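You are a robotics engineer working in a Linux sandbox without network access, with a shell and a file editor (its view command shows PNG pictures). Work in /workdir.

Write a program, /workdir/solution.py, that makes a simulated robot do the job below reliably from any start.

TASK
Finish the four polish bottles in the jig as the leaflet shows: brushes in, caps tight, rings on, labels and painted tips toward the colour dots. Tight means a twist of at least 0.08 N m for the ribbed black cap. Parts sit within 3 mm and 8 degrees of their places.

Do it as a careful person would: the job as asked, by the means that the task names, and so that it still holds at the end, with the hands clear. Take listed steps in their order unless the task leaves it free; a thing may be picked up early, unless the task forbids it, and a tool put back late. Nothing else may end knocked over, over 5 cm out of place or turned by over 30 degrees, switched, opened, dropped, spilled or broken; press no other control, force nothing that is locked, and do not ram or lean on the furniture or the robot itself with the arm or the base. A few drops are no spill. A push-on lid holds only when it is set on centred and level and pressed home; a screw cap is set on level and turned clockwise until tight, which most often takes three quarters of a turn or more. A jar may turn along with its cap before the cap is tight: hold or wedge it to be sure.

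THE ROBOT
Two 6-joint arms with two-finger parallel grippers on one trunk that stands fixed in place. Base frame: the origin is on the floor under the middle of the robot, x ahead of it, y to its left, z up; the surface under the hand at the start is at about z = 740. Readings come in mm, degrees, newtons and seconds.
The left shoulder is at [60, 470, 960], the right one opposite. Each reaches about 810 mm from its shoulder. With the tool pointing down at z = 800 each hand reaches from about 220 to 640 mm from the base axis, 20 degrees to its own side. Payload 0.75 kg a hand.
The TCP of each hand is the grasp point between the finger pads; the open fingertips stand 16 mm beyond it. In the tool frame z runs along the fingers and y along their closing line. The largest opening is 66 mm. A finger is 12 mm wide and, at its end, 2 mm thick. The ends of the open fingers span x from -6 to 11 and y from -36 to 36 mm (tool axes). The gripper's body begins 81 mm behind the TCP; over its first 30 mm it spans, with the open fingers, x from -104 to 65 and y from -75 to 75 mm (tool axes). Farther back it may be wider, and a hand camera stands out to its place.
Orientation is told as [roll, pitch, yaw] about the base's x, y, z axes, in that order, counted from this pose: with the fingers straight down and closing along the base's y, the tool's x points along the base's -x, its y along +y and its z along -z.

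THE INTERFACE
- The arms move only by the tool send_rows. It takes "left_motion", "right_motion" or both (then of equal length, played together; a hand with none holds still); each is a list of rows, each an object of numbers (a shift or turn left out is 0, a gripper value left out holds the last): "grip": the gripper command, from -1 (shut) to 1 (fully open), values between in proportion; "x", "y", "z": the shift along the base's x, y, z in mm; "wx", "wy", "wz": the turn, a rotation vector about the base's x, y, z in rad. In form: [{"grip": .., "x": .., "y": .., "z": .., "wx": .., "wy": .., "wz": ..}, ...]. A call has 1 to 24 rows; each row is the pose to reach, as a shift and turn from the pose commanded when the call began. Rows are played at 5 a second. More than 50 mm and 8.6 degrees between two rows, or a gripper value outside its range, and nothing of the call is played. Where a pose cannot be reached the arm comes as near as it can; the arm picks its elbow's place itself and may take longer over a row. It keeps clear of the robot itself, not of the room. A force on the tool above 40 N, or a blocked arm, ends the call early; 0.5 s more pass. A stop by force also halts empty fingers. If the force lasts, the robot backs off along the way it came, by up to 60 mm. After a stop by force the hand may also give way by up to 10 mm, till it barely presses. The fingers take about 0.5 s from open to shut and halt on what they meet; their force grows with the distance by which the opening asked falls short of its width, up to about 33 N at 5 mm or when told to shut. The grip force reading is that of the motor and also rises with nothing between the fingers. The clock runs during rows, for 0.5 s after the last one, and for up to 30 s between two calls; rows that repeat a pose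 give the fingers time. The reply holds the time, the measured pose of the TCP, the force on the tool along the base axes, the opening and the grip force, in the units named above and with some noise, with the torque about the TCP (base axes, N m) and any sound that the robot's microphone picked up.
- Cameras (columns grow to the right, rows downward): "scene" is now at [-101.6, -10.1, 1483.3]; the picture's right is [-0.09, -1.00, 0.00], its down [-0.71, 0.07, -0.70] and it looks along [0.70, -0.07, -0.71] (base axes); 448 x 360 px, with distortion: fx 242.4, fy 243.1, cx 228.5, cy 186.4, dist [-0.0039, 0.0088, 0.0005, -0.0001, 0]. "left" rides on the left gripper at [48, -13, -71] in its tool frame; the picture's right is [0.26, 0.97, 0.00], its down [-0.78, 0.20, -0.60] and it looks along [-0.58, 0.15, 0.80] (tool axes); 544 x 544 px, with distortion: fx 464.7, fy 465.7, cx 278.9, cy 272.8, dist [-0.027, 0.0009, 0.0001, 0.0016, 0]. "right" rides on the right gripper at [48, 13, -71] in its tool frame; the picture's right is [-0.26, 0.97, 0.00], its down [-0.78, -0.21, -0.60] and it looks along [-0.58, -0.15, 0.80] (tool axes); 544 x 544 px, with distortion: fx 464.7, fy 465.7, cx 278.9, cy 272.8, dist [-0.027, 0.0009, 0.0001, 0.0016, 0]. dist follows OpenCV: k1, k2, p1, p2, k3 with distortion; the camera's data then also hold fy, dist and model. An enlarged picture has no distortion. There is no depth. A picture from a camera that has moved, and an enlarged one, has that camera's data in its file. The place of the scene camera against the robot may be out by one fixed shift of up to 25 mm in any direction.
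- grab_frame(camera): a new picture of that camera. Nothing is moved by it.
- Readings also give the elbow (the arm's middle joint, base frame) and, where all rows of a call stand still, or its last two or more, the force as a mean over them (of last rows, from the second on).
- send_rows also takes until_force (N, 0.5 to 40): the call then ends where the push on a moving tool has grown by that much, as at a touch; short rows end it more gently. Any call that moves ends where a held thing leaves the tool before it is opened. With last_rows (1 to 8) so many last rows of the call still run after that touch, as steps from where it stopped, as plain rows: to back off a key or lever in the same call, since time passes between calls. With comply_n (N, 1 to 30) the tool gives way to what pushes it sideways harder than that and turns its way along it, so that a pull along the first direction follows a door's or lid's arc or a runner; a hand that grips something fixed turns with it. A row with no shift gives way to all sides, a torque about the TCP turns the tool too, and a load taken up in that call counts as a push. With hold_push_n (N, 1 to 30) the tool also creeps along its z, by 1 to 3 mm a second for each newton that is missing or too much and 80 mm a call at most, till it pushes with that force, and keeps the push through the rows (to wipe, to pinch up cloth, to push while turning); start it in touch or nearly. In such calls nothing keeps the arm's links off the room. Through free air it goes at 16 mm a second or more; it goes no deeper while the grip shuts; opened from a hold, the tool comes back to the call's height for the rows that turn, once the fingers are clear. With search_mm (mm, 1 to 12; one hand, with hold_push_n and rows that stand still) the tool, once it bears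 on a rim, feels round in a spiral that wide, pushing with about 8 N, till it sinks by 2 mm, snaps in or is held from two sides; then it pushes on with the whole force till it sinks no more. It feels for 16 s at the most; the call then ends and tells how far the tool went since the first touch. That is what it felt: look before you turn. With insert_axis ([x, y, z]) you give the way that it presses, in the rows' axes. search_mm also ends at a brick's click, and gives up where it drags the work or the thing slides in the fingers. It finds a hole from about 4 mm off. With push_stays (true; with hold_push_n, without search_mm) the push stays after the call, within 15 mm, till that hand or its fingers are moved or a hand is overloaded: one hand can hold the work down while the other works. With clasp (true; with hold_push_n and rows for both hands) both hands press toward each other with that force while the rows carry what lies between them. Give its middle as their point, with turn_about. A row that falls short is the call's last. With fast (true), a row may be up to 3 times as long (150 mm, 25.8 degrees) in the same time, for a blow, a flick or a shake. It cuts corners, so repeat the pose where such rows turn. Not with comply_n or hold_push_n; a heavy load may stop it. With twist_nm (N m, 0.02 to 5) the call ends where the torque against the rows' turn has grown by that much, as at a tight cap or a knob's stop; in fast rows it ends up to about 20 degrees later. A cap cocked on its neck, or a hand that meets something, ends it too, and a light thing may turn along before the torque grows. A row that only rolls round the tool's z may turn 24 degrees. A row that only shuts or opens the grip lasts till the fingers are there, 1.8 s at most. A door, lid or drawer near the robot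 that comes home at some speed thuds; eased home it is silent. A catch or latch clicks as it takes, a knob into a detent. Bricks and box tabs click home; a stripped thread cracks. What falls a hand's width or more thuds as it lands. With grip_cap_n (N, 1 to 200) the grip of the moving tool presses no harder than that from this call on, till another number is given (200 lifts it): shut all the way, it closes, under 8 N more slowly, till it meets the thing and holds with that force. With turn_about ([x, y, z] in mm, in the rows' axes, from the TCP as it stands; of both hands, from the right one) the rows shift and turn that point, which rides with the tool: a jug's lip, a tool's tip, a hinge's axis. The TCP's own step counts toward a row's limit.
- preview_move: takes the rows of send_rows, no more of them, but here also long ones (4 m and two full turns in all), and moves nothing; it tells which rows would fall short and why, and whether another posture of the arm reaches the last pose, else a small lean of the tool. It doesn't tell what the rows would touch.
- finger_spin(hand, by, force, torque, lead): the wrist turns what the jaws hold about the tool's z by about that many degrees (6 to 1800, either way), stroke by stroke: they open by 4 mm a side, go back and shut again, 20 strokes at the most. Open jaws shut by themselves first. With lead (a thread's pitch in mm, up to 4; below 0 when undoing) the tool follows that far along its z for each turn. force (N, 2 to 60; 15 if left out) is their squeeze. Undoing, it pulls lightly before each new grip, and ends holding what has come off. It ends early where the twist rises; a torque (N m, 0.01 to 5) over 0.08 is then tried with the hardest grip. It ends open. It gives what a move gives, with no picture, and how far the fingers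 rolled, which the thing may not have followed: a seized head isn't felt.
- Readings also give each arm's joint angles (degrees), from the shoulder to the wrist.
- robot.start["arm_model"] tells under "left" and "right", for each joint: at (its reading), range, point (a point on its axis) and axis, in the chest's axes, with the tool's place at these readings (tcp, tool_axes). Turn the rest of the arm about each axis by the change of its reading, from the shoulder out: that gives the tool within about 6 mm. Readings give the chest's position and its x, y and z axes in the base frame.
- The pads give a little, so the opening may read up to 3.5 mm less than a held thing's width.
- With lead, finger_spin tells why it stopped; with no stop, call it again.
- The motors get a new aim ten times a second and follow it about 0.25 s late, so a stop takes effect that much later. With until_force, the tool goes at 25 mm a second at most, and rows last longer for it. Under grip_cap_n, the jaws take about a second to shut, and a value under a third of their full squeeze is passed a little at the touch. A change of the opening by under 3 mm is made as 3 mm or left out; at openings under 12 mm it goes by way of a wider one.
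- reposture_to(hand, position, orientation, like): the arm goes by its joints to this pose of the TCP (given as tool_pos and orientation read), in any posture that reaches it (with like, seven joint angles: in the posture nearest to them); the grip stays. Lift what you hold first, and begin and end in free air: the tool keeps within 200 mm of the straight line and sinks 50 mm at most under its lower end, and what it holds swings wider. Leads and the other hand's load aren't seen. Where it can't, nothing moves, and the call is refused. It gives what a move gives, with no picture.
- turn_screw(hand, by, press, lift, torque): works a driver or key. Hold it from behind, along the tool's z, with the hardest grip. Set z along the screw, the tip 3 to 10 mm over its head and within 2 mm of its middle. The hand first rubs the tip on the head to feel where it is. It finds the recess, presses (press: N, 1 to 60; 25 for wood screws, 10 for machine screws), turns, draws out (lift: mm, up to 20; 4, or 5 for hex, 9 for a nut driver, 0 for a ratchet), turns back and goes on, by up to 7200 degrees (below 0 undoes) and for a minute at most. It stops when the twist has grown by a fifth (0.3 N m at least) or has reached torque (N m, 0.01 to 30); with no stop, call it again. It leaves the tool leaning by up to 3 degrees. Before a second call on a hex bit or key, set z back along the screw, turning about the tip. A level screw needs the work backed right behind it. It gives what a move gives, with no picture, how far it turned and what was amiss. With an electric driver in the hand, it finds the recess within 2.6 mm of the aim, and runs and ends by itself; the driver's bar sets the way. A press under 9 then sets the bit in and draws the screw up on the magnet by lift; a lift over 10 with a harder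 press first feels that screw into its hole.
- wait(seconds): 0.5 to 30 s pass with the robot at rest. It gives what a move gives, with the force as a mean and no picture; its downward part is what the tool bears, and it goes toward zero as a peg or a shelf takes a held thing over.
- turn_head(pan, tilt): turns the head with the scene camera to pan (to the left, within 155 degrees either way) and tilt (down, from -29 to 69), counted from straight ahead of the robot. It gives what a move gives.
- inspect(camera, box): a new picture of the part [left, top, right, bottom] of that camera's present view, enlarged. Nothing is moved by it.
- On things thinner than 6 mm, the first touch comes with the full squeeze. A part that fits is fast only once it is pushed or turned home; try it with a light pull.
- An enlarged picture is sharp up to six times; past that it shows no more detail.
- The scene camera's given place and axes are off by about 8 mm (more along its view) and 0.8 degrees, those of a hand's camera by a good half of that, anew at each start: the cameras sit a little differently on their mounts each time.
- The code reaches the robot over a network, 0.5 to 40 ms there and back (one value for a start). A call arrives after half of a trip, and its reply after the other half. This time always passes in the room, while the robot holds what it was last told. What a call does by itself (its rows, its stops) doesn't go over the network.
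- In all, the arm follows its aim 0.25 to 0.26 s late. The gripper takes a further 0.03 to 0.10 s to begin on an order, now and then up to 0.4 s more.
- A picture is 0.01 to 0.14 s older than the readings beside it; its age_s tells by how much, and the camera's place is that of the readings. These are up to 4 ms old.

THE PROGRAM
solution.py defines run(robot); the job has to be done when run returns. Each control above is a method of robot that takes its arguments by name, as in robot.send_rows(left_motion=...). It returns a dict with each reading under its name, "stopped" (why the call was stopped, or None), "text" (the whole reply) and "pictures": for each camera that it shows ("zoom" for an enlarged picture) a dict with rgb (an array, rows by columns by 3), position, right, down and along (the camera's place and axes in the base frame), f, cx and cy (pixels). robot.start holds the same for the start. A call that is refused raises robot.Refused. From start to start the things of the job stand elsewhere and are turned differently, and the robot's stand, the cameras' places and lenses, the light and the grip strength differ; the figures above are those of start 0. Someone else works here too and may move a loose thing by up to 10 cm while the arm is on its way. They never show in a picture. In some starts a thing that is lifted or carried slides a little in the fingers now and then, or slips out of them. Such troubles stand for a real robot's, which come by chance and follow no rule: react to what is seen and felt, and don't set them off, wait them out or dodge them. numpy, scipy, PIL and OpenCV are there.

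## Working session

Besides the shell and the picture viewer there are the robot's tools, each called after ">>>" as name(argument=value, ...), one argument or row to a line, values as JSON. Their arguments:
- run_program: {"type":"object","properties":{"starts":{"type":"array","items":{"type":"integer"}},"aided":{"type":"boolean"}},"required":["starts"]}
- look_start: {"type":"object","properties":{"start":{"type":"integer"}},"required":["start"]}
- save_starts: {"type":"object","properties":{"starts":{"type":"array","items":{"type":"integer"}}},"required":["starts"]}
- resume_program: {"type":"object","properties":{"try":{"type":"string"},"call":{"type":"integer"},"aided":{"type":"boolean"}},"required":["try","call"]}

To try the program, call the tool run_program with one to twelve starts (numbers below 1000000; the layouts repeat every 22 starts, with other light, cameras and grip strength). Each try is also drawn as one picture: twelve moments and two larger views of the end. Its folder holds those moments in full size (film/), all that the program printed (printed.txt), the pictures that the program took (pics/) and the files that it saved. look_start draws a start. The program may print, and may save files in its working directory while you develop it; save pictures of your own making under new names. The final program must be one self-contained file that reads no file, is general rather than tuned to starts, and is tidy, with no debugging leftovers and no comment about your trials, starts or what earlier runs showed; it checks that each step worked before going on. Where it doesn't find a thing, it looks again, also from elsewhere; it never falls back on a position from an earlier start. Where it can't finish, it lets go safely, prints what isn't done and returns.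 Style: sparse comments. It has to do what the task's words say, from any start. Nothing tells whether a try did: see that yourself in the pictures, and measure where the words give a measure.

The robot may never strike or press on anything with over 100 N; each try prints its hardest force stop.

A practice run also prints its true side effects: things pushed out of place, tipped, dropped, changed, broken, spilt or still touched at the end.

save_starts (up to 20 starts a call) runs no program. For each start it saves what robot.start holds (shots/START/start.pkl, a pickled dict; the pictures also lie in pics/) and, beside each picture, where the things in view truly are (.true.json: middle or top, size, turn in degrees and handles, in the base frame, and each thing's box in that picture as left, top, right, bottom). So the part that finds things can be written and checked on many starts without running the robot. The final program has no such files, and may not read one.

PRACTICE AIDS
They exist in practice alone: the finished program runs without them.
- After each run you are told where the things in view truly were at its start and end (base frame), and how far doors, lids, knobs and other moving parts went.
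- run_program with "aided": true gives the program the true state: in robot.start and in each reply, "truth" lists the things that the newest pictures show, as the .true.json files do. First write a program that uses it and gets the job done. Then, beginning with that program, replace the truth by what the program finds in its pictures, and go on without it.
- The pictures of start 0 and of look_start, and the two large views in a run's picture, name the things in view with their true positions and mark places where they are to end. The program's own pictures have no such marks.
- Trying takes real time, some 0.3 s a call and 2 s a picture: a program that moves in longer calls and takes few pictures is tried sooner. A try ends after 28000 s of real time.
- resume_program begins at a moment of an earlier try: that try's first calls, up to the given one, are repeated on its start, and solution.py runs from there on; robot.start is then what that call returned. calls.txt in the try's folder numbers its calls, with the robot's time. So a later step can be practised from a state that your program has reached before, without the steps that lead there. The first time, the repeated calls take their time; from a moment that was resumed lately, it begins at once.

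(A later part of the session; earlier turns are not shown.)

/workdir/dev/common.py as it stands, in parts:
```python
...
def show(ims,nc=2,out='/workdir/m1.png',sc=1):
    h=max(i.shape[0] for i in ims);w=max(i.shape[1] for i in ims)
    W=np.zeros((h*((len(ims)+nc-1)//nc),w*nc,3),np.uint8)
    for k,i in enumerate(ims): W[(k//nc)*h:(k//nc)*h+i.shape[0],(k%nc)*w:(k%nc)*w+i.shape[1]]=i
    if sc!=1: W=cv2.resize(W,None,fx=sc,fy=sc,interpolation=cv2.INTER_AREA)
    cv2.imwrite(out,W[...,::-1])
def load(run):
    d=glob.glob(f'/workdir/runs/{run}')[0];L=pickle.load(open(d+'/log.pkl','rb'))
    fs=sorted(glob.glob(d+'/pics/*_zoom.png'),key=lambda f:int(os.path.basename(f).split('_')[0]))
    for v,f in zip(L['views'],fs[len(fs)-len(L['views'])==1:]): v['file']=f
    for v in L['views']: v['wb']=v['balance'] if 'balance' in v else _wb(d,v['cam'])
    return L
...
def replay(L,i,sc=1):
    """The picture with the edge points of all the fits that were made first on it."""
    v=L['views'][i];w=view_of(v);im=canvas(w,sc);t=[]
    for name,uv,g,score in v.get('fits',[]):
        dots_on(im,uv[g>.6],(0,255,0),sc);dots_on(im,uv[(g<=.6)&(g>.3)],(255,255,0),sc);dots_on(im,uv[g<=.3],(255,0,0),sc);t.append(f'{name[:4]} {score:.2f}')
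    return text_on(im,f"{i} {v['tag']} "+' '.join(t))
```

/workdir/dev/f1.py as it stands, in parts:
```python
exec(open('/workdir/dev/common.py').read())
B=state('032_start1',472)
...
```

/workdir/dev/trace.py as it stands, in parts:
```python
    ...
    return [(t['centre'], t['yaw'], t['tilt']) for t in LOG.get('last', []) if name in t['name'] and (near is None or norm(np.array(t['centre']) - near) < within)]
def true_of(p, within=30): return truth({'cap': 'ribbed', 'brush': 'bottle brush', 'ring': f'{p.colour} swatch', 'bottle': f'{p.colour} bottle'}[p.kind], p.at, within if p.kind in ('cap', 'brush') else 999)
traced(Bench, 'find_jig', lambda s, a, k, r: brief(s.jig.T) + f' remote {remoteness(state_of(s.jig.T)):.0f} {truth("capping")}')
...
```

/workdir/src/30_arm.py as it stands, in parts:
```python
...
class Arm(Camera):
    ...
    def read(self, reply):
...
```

```bash
cd /workdir; cat > ln <<'EOF'
#!/bin/bash
# ln RUN from to : log lines between call numbers
awk -F'[[ ]' -v a=$2 -v b=$3 '$2>=a && $2<=b' /workdir/runs/$1/log.txt | tr -s ' ' | grep -v "== recover\|== advance" | cut -c1-${W:-175} | head -${N:-60}
EOF
chmod +x ln; ./ln 033_start13 460 720
```

```text
[463 812s v83] locate whi-brush (677.5,-208.3,778.3) yaw 0 tilt 0.0 views 2 oriented True [([674.0, -208.0, 778.0], -90.0, 0)]
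[463 812s v83] plan whi-brush right final True cost 3.2 w 9.0 open 25 tilt 27/27 to (338.2,123.8,784.4) yaw 37 tilt 0.0
[471 824s v84] pick whi-brush (677.5,-208.5,778.1) yaw 0 tilt 0.2 opening 7.8 held [-0.25 0. -0.31]
[473 828s v85] sight_load 0.52 n12 [ 1.3 -0.1 -0.4 0.1 4.1 0. ]
[481 841s v85] lower short 37.9 miss [ -0.4 -3.5 -37.9 -0.8 0.2 -0.1] F [0.1, -2.4, 7.1]
[484 844s v86] sight_load FAILED
[491 854s v86] lower short 38.0 miss [ -0.5 -3.5 -38. -0.8 0.4 -0.1] F [-1.0, -1.9, 6.0]
[494 857s v87] sight_load FAILED
[505 872s v87] lower short 25.3 miss [ 0.5 -2.5 -25.3 -0.5 0.1 -0.3] F [-0.2, 0.8, 5.5]
[506 874s v87] TROUBLE advance ['brush', 3] the brush does not go in
[509 879s v89] find_jig (325.3,16.7,765.0) yaw 81 tilt 0.0 remote 11 [([322.0, 17.0, 752.0], 81.0, 0)]
[512 885s v90] sight_load FAILED
[521 898s v90] lower short 24.6 miss [ -0.3 -3.2 -24.6 -0.6 0.3 -0.1] F [0.2, 1.2, 7.4]
[524 902s v91] sight_load FAILED
[537 917s v91] lower short 4.6 miss [-0.9 -0.6 -4.6 -0.3 -0. -0.1] F [-7.6, -15.9, 8.7]
[540 921s v92] sight_load FAILED
[553 936s v92] lower short 4.9 miss [ 0.4 -2.5 -4.9 -0.5 0.2 -0.2] F [-1.7, -1.8, 9.2]
[554 939s v92] TROUBLE advance ['brush', 3] the brush does not go in
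[557 944s v94] find_jig (325.3,16.8,765.0) yaw 81 tilt 0.0 remote 11 [([322.0, 17.0, 752.0], 81.0, 0)]
[560 950s v95] sight_load FAILED
[574 968s v95] lower short 6.2 miss [ 0.3 -2.7 -6.2 -0.5 0.1 -0.3] F [-4.4, -9.0, 7.7]
[577 972s v96] sight_load FAILED
[583 982s v96] settle 5 [-0.3 -1.8 -1.7 -0.5 0. -0. ]
[591 991s v96] lower short 5.0 miss [-0.9 -2.1 -5. -0.6 0.4 0. ] F [-3.6, -6.3, 7.4]
[594 995s v97] sight_load FAILED
[608 1014s v97] lower short 5.2 miss [-0.7 -1.4 -5.2 -0.4 0.2 -0.1] F [-2.8, -5.9, 7.5]
[609 1016s v97] TROUBLE advance ['brush', 3] the brush does not go in
[612 1021s v99] find_jig (325.3,16.8,765.0) yaw 81 tilt 0.0 remote 11 [([322.0, 17.0, 752.0], 81.0, 0)]
[615 1027s v100] sight_load FAILED
[625 1039s v100] lower short 7.4 miss [-0.6 -3.5 -7.4 -0.6 0.2 -0.1] F [-1.0, -0.2, 6.3]
[628 1043s v101] sight_load FAILED
[641 1061s v101] lower short 7.8 miss [ 0. -2.1 -7.8 -0.4 0.2 -0.1] F [0.5, 0.6, 7.3]
[644 1065s v102] sight_load FAILED
[650 1076s v102] settle 5 [-1.3 -1.2 -3.1 -0.3 0.2 -0.2]
[658 1084s v102] lower short 4.8 miss [-0.9 -3. -4.8 -0.8 0.3 0.1] F [2.4, 6.4, 6.8]
[659 1086s v102] TROUBLE advance ['brush', 3] the brush does not go in
[662 1091s v104] find_jig (325.3,16.8,765.0) yaw 81 tilt 0.0 remote 11 [([322.0, 17.0, 752.0], 81.0, 0)]
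[665 1098s v105] sight_load FAILED
[678 1113s v105] lower short 3.6 miss [ 1.2 -3.2 -3.6 -0.5 -0.2 0.1] F [-4.3, -7.7, 8.6]
[694 1144s v112] find_boards (593.8,310.9,748.0) yaw 179 tilt 0.0 | (572.6,-240.5,748.0) yaw -180 tilt 0.0 racked 1
[694 1144s v112] survey missing []
[694 1144s v112] TROUBLE advance ['brush', 3] the brush does not show in its place
[696 1144s v114] find_jig (325.3,16.8,765.0) yaw 81 tilt 0.0 remote 11 [([322.0, 17.0, 752.0], 81.0, 0)]
[701 1156s v116] TROUBLE advance ['brush', 3] the brush is not where it was seen
[706 1166s v118] find_jig (325.3,16.8,765.0) yaw 81 tilt 0.0 remote 11 [([322.0, 17.0, 752.0], 81.0, 0)]
[710 1166s v122] find_boards (594.0,311.0,748.0) yaw -1 tilt 0.0 | (572.7,-240.6,748.0) yaw 180 tilt 0.0 racked 1
[710 1166s v122] survey missing []
[714 1177s v124] TROUBLE advance ['brush', 3] the brush is not where it was seen
[719 1187s v126] find_jig (325.4,16.9,765.0) yaw 81 tilt 0.0 remote 11 [([322.0, 17.0, 752.0], 81.0, 0)]
```

View /workdir/runs/033_start1/film.png

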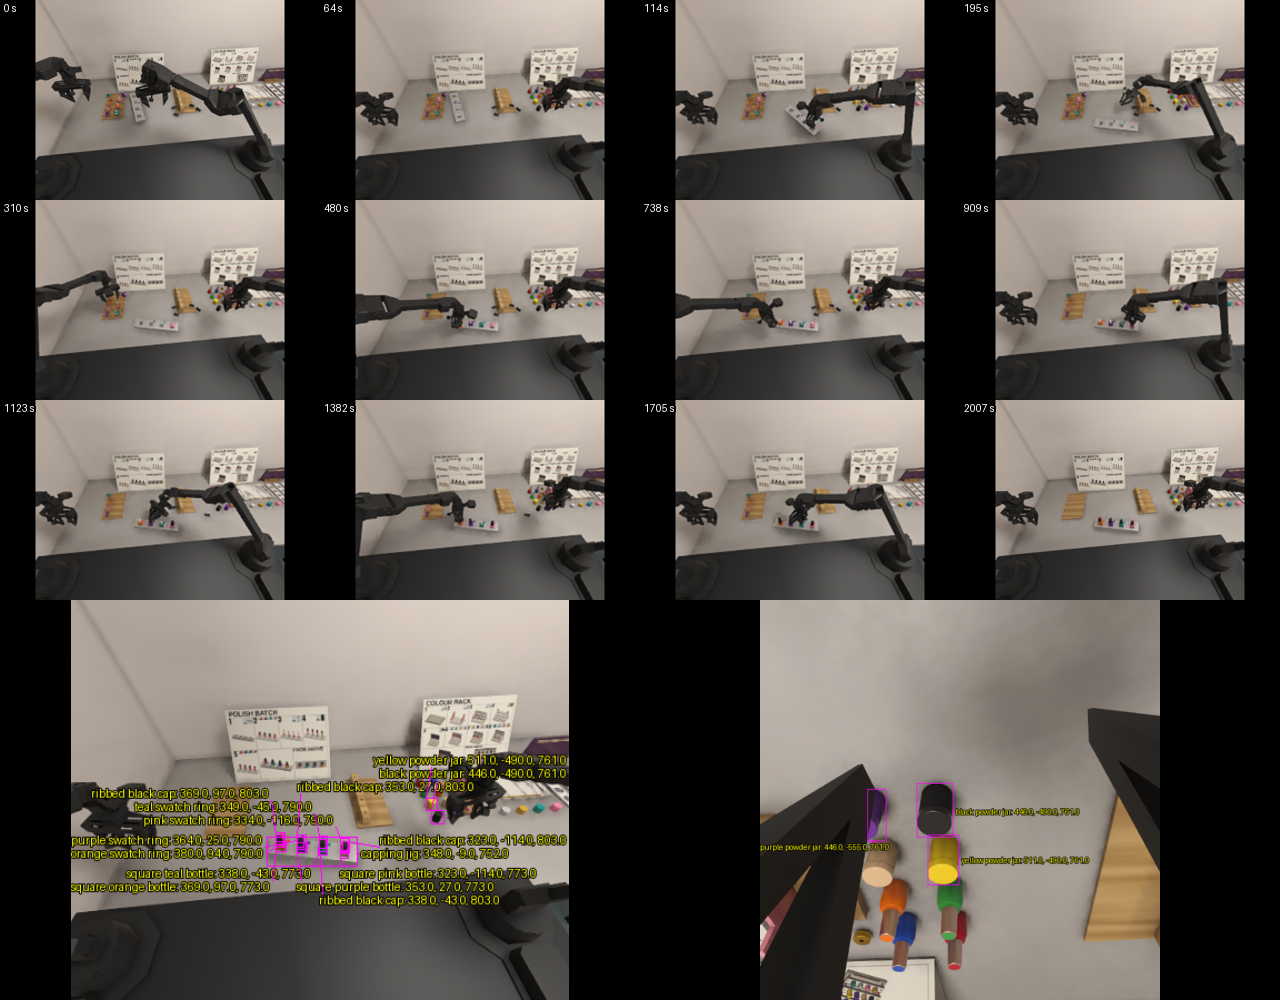

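```bash
cd /workdir; python3 - <<'EOF'
exec(open('/workdir/dev/common.py').read())
A=load('033_start13');Bq=load('033_start1');C=load('033_start3')
show([replay(A,i,.6) for i in (84,86,89,104)]+[replay(A,i,.6) for i in (78,106)]+[replay(Bq,73,.6),replay(C,57,.6)],4)
for i in (84,85,86,89,90,104,105): print(i,[(t['centre'],t['yaw'],t['tilt']) for t in A['views'][i]['truth'] if 'bottle brush' in t['name'] and t['centre'][1]>60])
EOF
grep -h "plan whi" runs/033*/log.txt | awk '{print $6,$10,$16}' | tr '\n' ';'
```

```text
84 [([335.0, 81.0, 850.0], -56.0, 1)]
85 [([334.0, 100.0, 840.0], -55.0, 10)]
86 [([334.0, 97.0, 837.0], -55.0, 12)]
89 [([335.0, 97.0, 841.0], -53.0, 16)]
90 [([333.0, 95.0, 840.0], -53.0, 19)]
104 [([332.0, 80.0, 851.0], -24.0, 73)]
105 [([323.0, 86.0, 769.0], 43.0, 84)]
right 0.1 0/0;right 0.1 0/0;right 0.9 9/9;right 2.3 27/27;right 0.0 0/0;right 0.0 0/0;right 1.3 9/9;right 3.2 27/27;right 0.2 0/0;right 1.0 18/18;right 3.1 27/27;right 6.8 54/54;right 1.2 18/18;right 0.3 0/0;right 0.7 9/9;right 2.1 27/27;
```

View /workdir/m1.png

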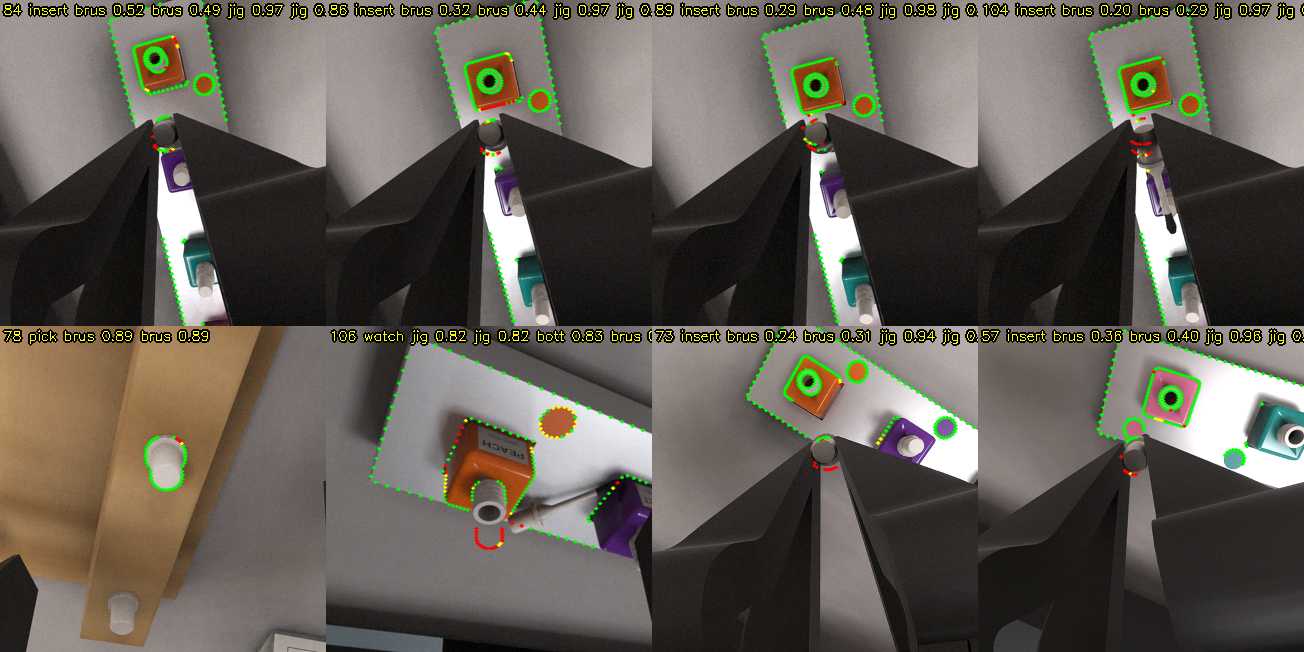

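```bash
cd /workdir && ls && wc -l src/*.py && cat build.py && cat src/00_base.py src/10_shapes.py
```

```text
build.py
dev
layouts.txt
lg
ln
m1.png
m2.png
mont.py
pics
runs
shots
sm
solution.py
src
start0
vw
   175 src/00_base.py
   183 src/10_shapes.py
   237 src/20_vision.py
   227 src/25_find.py
   283 src/30_arm.py
    89 src/40_space.py
   227 src/45_grasps.py
   307 src/50_bench.py
   459 src/60_job.py
  2187 total
import sys,glob,os
src=''.join(open(f).read() for f in sorted(glob.glob('/workdir/src/[0-9]*.py')))
for extra in sys.argv[1:]: src+='\n\n'+open('/workdir/dev/'+extra+'.py').read()
open('/workdir/solution.py','w').write(src)
compile(src,'solution.py','exec');print(len(src.splitlines()),'lines')
"""Finish four polish bottles in the jig: bottles, brushes, caps, rings.

Lengths are in mm, angles in degrees, poses are 4 x 4 matrices in the base frame.
"""
import functools
import itertools
import os

for _name in ("OMP_NUM_THREADS", "OPENBLAS_NUM_THREADS"):
    os.environ.setdefault(_name, "1")

import cv2
import numpy as np
from scipy.linalg import block_diag
from scipy.spatial import ConvexHull
from scipy.spatial.transform import Rotation

cv2.setNumThreads(1)

TABLE = 740.0
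COLOURS = ("pink", "teal", "purple", "orange")
X, Y, Z = np.eye(3)


class Trouble(Exception):
    """A step did not work and has to be planned again."""


# ---------------------------------------------------------------- geometry

def norm(v):
    return np.linalg.norm(v, axis=-1)


def unit(v):
    return v / np.maximum(norm(v), 1e-9)[..., None]


def turn(vec):
    return cv2.Rodrigues(np.radians(np.asarray(vec, float)))[0]


def turn_of(R):
    return np.degrees(Rotation.from_matrix(R).as_rotvec())


def angle(a, b):
    return np.degrees(np.arccos(np.clip(np.sum(unit(a) * unit(b), -1), -1, 1)))


def heading(v):
    return np.degrees(np.arctan2(v[..., 1], v[..., 0]))


def wrap(a, period=360):
    return (a + period / 2) % period - period / 2


def pose(p=(0, 0, 0), R=None):
    T = np.eye(4)
    T[:3, 3] = p
    if R is not None:
        T[:3, :3] = R
    return T


def flat(x, y, z, yaw):
    return pose((x, y, z), turn(Z * yaw))


def inv(T):
    return pose(-T[:3, :3].T @ T[:3, 3], T[:3, :3].T)


def apply(T, points):
    return np.asarray(points, float) @ T[:3, :3].T + T[:3, 3]


def shifted(T, d):
    T = T.copy()
    T[..., :3, 3] += d
    return T


def moved(T, step, about=None):
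    """T after a shift step[:3] and a turn step[3:] about a point."""
    about = T[:3, 3] if about is None else about
    R = turn(step[3:])
    return pose(R @ (T[:3, 3] - about) + about + step[:3], R @ T[:3, :3])


def gap(A, B, about=None):
    """The step that takes B to A."""
    about = B[:3, 3] if about is None else about
    D = A @ inv(B)
    return np.r_[apply(D, about) - about, turn_of(D[:3, :3])]


def screws(axes, through, about):
    """Motion of a point for one degree about each axis, as columns."""
    axes = np.asarray(axes, float)
    return np.hstack([np.radians(np.cross(axes, about - np.asarray(through))), axes]).T


def slides(axes):
    axes = np.asarray(axes, float)
    return np.hstack([axes, 0 * axes]).T


def frame_with_z(z, x_hint=X):
    z = unit(np.asarray(z, float))
    x = x_hint - z * (x_hint @ z)
    x = unit(x if norm(x) > 1e-3 else np.cross(Y, z))
    return np.stack([x, np.cross(z, x), z], 1)


def grid(*axes):
    return np.stack(np.meshgrid(*axes, indexing="ij"), -1).reshape(-1, len(axes)).astype(float)


def spread(*sigmas):
    return np.diag(np.square(np.array(sigmas, float)))


# -------------------------------------------------------------- kinematics

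DOWN = np.diag([-1.0, 1.0, -1.0])
UPPER_ARM = np.array([59.55, 0.0, 300.0])
FOREARM, HAND = 300.0, 199.7
JOINT_LOW = np.array([-170, -95, 24, -100, 14, -166.0])
JOINT_HIGH = np.array([170, 67, 170, 100, 119, 166.0])


def chain(q):
    """Tool pose, joint places and joint axes, counted from the shoulder."""
    R1 = turn(Z * q[0])
    R2 = R1 @ turn(Y * q[1])
    R3 = R2 @ turn(Y * q[2])
    R4 = R3 @ turn(Z * q[3])
    R5 = R4 @ turn(Y * q[4])
    R6 = R5 @ turn(Z * q[5])
    elbow = R2 @ UPPER_ARM
    wrist = elbow + FOREARM * R3[:, 2]
    places = np.array([0 * Z, 0 * Z, elbow, wrist, wrist, wrist])
    axes = np.array([Z, R1[:, 1], R1[:, 1], R3[:, 2], R4[:, 1], R5[:, 2]])
    return pose(wrist + HAND * R6[:, 2], R6), places, axes


def joints_for(T):
    """Joint angles for one or many tool poses; NaN where out of reach."""
    R = T[..., :3, :3]
    w = T[..., :3, 3] - HAND * R[..., 2]
    a = norm(UPPER_ARM)
    c = (norm(w) ** 2 - a * a - FOREARM ** 2) / (2 * a * FOREARM)
    bend = np.arccos(np.where(np.abs(c) <= 1, c, np.nan))
    crank = np.arctan2(UPPER_ARM[0], UPPER_ARM[2])
    q0 = np.arctan2(w[..., 1], w[..., 0])
    q1 = (np.arctan2(norm(w[..., :2]), w[..., 2]) - crank
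          - np.arctan2(FOREARM * np.sin(bend), a + FOREARM * np.cos(bend)))
    q2 = bend + crank
    c0, s0, c1, s1 = np.cos(q0), np.sin(q0), np.cos(q1 + q2), np.sin(q1 + q2)
    M = np.stack([np.stack([c0 * c1, s0 * c1, -s1], -1), np.stack([-s0, c0, 0 * c0], -1),
                  np.stack([c0 * s1, s0 * s1, c1], -1)], -2) @ R
    return np.degrees(np.stack([q0, q1, q2, np.arctan2(M[..., 1, 2], M[..., 0, 2]),
                                np.arccos(np.clip(M[..., 2, 2], -1, 1)),
                                np.arctan2(M[..., 2, 1], -M[..., 2, 0])], -1))


def within_limits(q):
    return np.all((q >= JOINT_LOW) & (q <= JOINT_HIGH), -1)


def aim(azimuth, tilt=0.0, roll=0.0):
    """Tool axes that lean from straight down toward an azimuth."""
    return turn(Z * azimuth) @ turn(-Y * tilt) @ DOWN @ turn(Z * roll)


# ------------------------------------------------------------------ shapes

def circle(r, z, n=32, centre=(0, 0)):
    a = np.arange(n) * 2 * np.pi / n
    return np.stack([centre[0] + r * np.cos(a), centre[1] + r * np.sin(a), np.full(n, float(z))], 1)


def lathe(*profile):
    return np.vstack([circle(r, z) for r, z in profile])


def block(xs, ys, zs, rounding=0.0):
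    if not rounding:
        return grid(xs, ys, zs)
    lats = np.radians([0, 30, 60, 90])
    ball = np.vstack([circle(np.cos(a), np.sin(a), 16)[:5] for a in lats])
    sides = grid(*[(-1, 1)] * 3)
    cores = grid(xs, ys, zs) - rounding * sides
    return np.unique(np.round(cores[:, None] + rounding * ball * sides[:, None], 3).reshape(-1, 3), axis=0)


def skin(xs, ys, zs, step):
    points = grid(*[np.linspace(a, b, int((b - a) / step) + 2) for a, b in (xs, ys, zs)])
    return points[np.any((points == points.min(0)) | (points == points.max(0)), 1)]


FACETS = unit(np.vstack([circle(1, 0, 16), circle(1, 1, 8), circle(1, -1, 8), Z, -Z]))


class Solid:
    """A convex piece: its corner points, its bounding planes and its tone. A rooted one has no underside."""

    def __init__(self, points, tone=None, traced=True, rooted=False):
        self.points, self.tone, self.traced = np.asarray(points, float), tone, traced
        own = ConvexHull(self.points).equations[:, :3] if len(points) <= 16 else np.zeros((0, 3))
        self.normals = np.unique(np.round(np.vstack([own, FACETS]), 4), axis=0)
        self.normals = self.normals[(self.normals[:, 2] > -0.1) | (not rooted)]
        self.extent = (self.points @ self.normals.T).max(0)
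        self.centre = (self.points.min(0) + self.points.max(0)) / 2
        self.radius = norm(self.points - self.centre).max()

    def distance(self, points):
        return (points @ self.normals.T - self.extent).max(-1)

    def surface(self, step=5.0):
        """Points spread over its faces."""
        spans = zip(self.points.min(0), self.points.max(0))
        rays = skin(*spans, step) - self.points.mean(0)
        slope = np.maximum(rays @ self.normals.T, 1e-9)
        return self.points.mean(0) + rays * ((self.extent - self.points.mean(0) @ self.normals.T) / slope).min(1)[:, None]

    def entry(self, origin, rays, grow=0.0):
        """How far along each ray it enters the solid; infinite if it misses."""
        slope = rays @ self.normals.T
        at = (self.extent + grow - origin @ self.normals.T) / np.where(np.abs(slope) < 1e-9, 1e-9, slope)
        enter = np.where(slope < 0, at, 0).max(-1)
        return np.where(enter < np.where(slope >= 0, at, np.inf).min(-1), enter, np.inf)


class Mark:
    """A closed line on a face, with the tone to its left; a bore's rim shows only through its window."""

    def __init__(self, points, facing=Z, tone=None, step=2.0, window=None):
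        points = np.asarray(points, float)
        sides = np.roll(points, -1, 0) - points
        counts = np.maximum(1, np.round(norm(sides) / step)).astype(int)
        self.points = np.vstack([p + s * ((np.arange(n) + 0.5) / n)[:, None]
                                 for p, s, n in zip(points, sides, counts)])
        self.along = np.repeat(unit(sides), counts, 0)
        self.facing, self.tone, self.window = np.asarray(facing, float), tone, window


class Shape:
    """Solids and marks, with the attitudes in which the thing may be found."""

    def __init__(self, name, solids, marks=(), step=1.5, attitudes=()):
        self.name, self.solids, self.marks, self.step = name, solids, list(marks), step
        self.attitudes, self.tone = attitudes, solids[0].tone
        self.points = np.vstack([s.points for s in solids])
        self.radius = norm(self.points).max()
        self.surface = np.vstack([solid.surface() for solid in solids]) if len(attitudes) else self.points


class Body:
    """A shape with its pose and the covariance of that pose."""

    def __init__(self, shape, T, cov=None):
        self.shape, self.T = shape, T
        self.cov = spread(5, 5, 5, 5, 5, 5) if cov is None else cov

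    @property
    def at(self):
        return self.T[:3, 3]


def square(x, y, a, b, z):
    return [(x - a, y - b, z), (x + a, y - b, z), (x + a, y + b, z), (x - a, y + b, z)]


JIG_TOP = TABLE + 25
POCKET_DEPTH = 16.0
POCKETS = np.array([((i - 1.5) * 72, 3, 0) for i in range(4)])
DOTS = POCKETS + (-18, -26, 0)
JIG = Shape("jig", [Solid(block((-150, 150), (-33, 33), (-25, 0)), traced=False, rooted=True)],
            [Mark(square(0, 0, 150, 33, 0), step=5)]
            + [Mark(square(x, y, 14.85, 14.85, 0), step=3.3) for x, y, _ in POCKETS]
            + [Mark(circle(6.9, 0, 20, dot), tone=colour) for dot, colour in zip(DOTS, COLOURS)])


def attitudes(*groups):
    return np.array([turn(Z * azimuth) @ turn(Y * tilt) @ turn(Z * spin)
                     for tilts, azimuths, spins in groups for tilt, azimuth, spin in grid(tilts, azimuths, spins)])


def around(step, end=360):
    return np.arange(0, end, step)


BOTTLE_ATTITUDES = attitudes(([0], around(10, 90), [0]), ([90], around(12), [0]),
                             ([22, 48, 70], around(20), [0, 30, 60]))
RING_ATTITUDES = attitudes(([0, 180], around(15), [0]), ([25], around(60), around(20)),
                           ([90], around(20), [-70, 70]))
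LABEL = np.array([(-10, -14.2, -6.6), (10, -14.2, -6.6), (10, -14.2, 7.4), (-10, -14.2, 7.4)])


def bottle(colour, labelled=False):
    """The label is on its -y face."""
    solids = [Solid(block((-14, 14), (-14, 14), (-24, 12), 3), colour), Solid(lathe((6.2, 12.5), (6.2, 24)), "white")]
    marks = [Mark(circle(4.2, 24, 16))] + [Mark(LABEL, -Y, "white")] * labelled
    return Shape("bottle", solids, marks, attitudes=BOTTLE_ATTITUDES)


def ring(colour):
    """The painted tip points along -y."""
    edge = ((5.4, -14), (6.3, -16.5), (6.8, -20), (6.5, -29), (5.1, -32.4), (2.7, -35.2), (0.6, -36.6), (0, -14))
    nail = [(side * x, y, 5.4 - 3.4 * (x / 6.8) ** 2) for x, y in edge for side in (-1, 1)]
    marks = [Mark(circle(10.9, z)[::-1], tone=colour, window=(10.9, -z)) for z in (-5, 5)]
    return Shape("ring", [Solid(lathe((14, -5), (14, 5)), colour), Solid(nail, colour)], marks,
                 attitudes=RING_ATTITUDES)


CAP = Shape("cap", [Solid(lathe((9.9, -18), (9.9, 15.4), (8.9, 18)), "black")],
            [Mark(circle(8.9, 18, 16)), Mark(circle(6.6, -18, 16)[::-1], -Z, "black")],
            attitudes=attitudes(([0], [0], [0]), ([90], around(10, 180), [0]), ([68], around(20), [0])))
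BRUSH = Shape("brush", [Solid(lathe((4.5, 14.1), (4.5, 25), (3.75, 26)), "white"),
                        Solid(lathe((6, 12.6), (6, 14.1)), "white"),
                        Solid(lathe((3.7, 12.6), (3.7, 9.6), (1.5, 5.6)), "white"),
                        Solid(lathe((1.5, 5.6), (1.5, -14.4)), "white"),
                        Solid(lathe((1.5, -14.4), (2.4, -22.7), (1.5, -26)), "black")],
              step=1.0, attitudes=attitudes(([85], around(8), [0])))
BOTTLE_BOARD = Shape("board", [Solid(block((-135, 135), (-75, 75), (-8, 0), 1), "wood", rooted=True)], step=6)
BRUSH_BOARD = Shape("board", [Solid(block((-135, 135), (-70, 70), (-8, 0), 1), "wood", rooted=True),
                              Solid(block((-125, 125), (21, 51), (0, 42)), "wood", traced=False)],
                    [Mark(square(0, 36, 125, 15, 42), step=6)], step=6)
RACK_HOLES = np.array([(x, 36, 29.4) for x in (-99, -33, 33, 99)])


def finger(side, opening):
    h = opening / 2
    corners = np.vstack([grid((-1.6, 8.4), (h, h + 1.8), (16,)), grid((-28.6, 28), (h + 7.5,), (-60,)),
                         grid((-25, 23.6), (h + 35.3,), (-60,))])
    return corners * (1, side, 1)


def fingers(opening):
    return Shape("fingers", [Solid(finger(side, opening), "black") for side in (-1, 1)])


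HAND_BODY = np.vstack([skin((-30, 30), (-78, 78), (-105, -78), 24), skin((40, 68), (-27, 27), (-100, -70), 24),
                       skin((-115, -30), (-27, 27), (-145, -100), 30), circle(42, -150, 8), circle(42, -210, 8)])


def finger_points(opening):
    points = []
    for side in (-1, 1):
        tip, root = finger(side, opening).reshape(2, 2, 2, 3)
        root = root.swapaxes(0, 1)
        for z in (16, 11, 6, 0, -7, -15, -24, -35, -48, -60):
            back, front = tip + (root - tip) * (16 - z) / 76
            points += [back + (front - back) * k for k in np.linspace(0, 1, 4)]
    return np.vstack(points)
```

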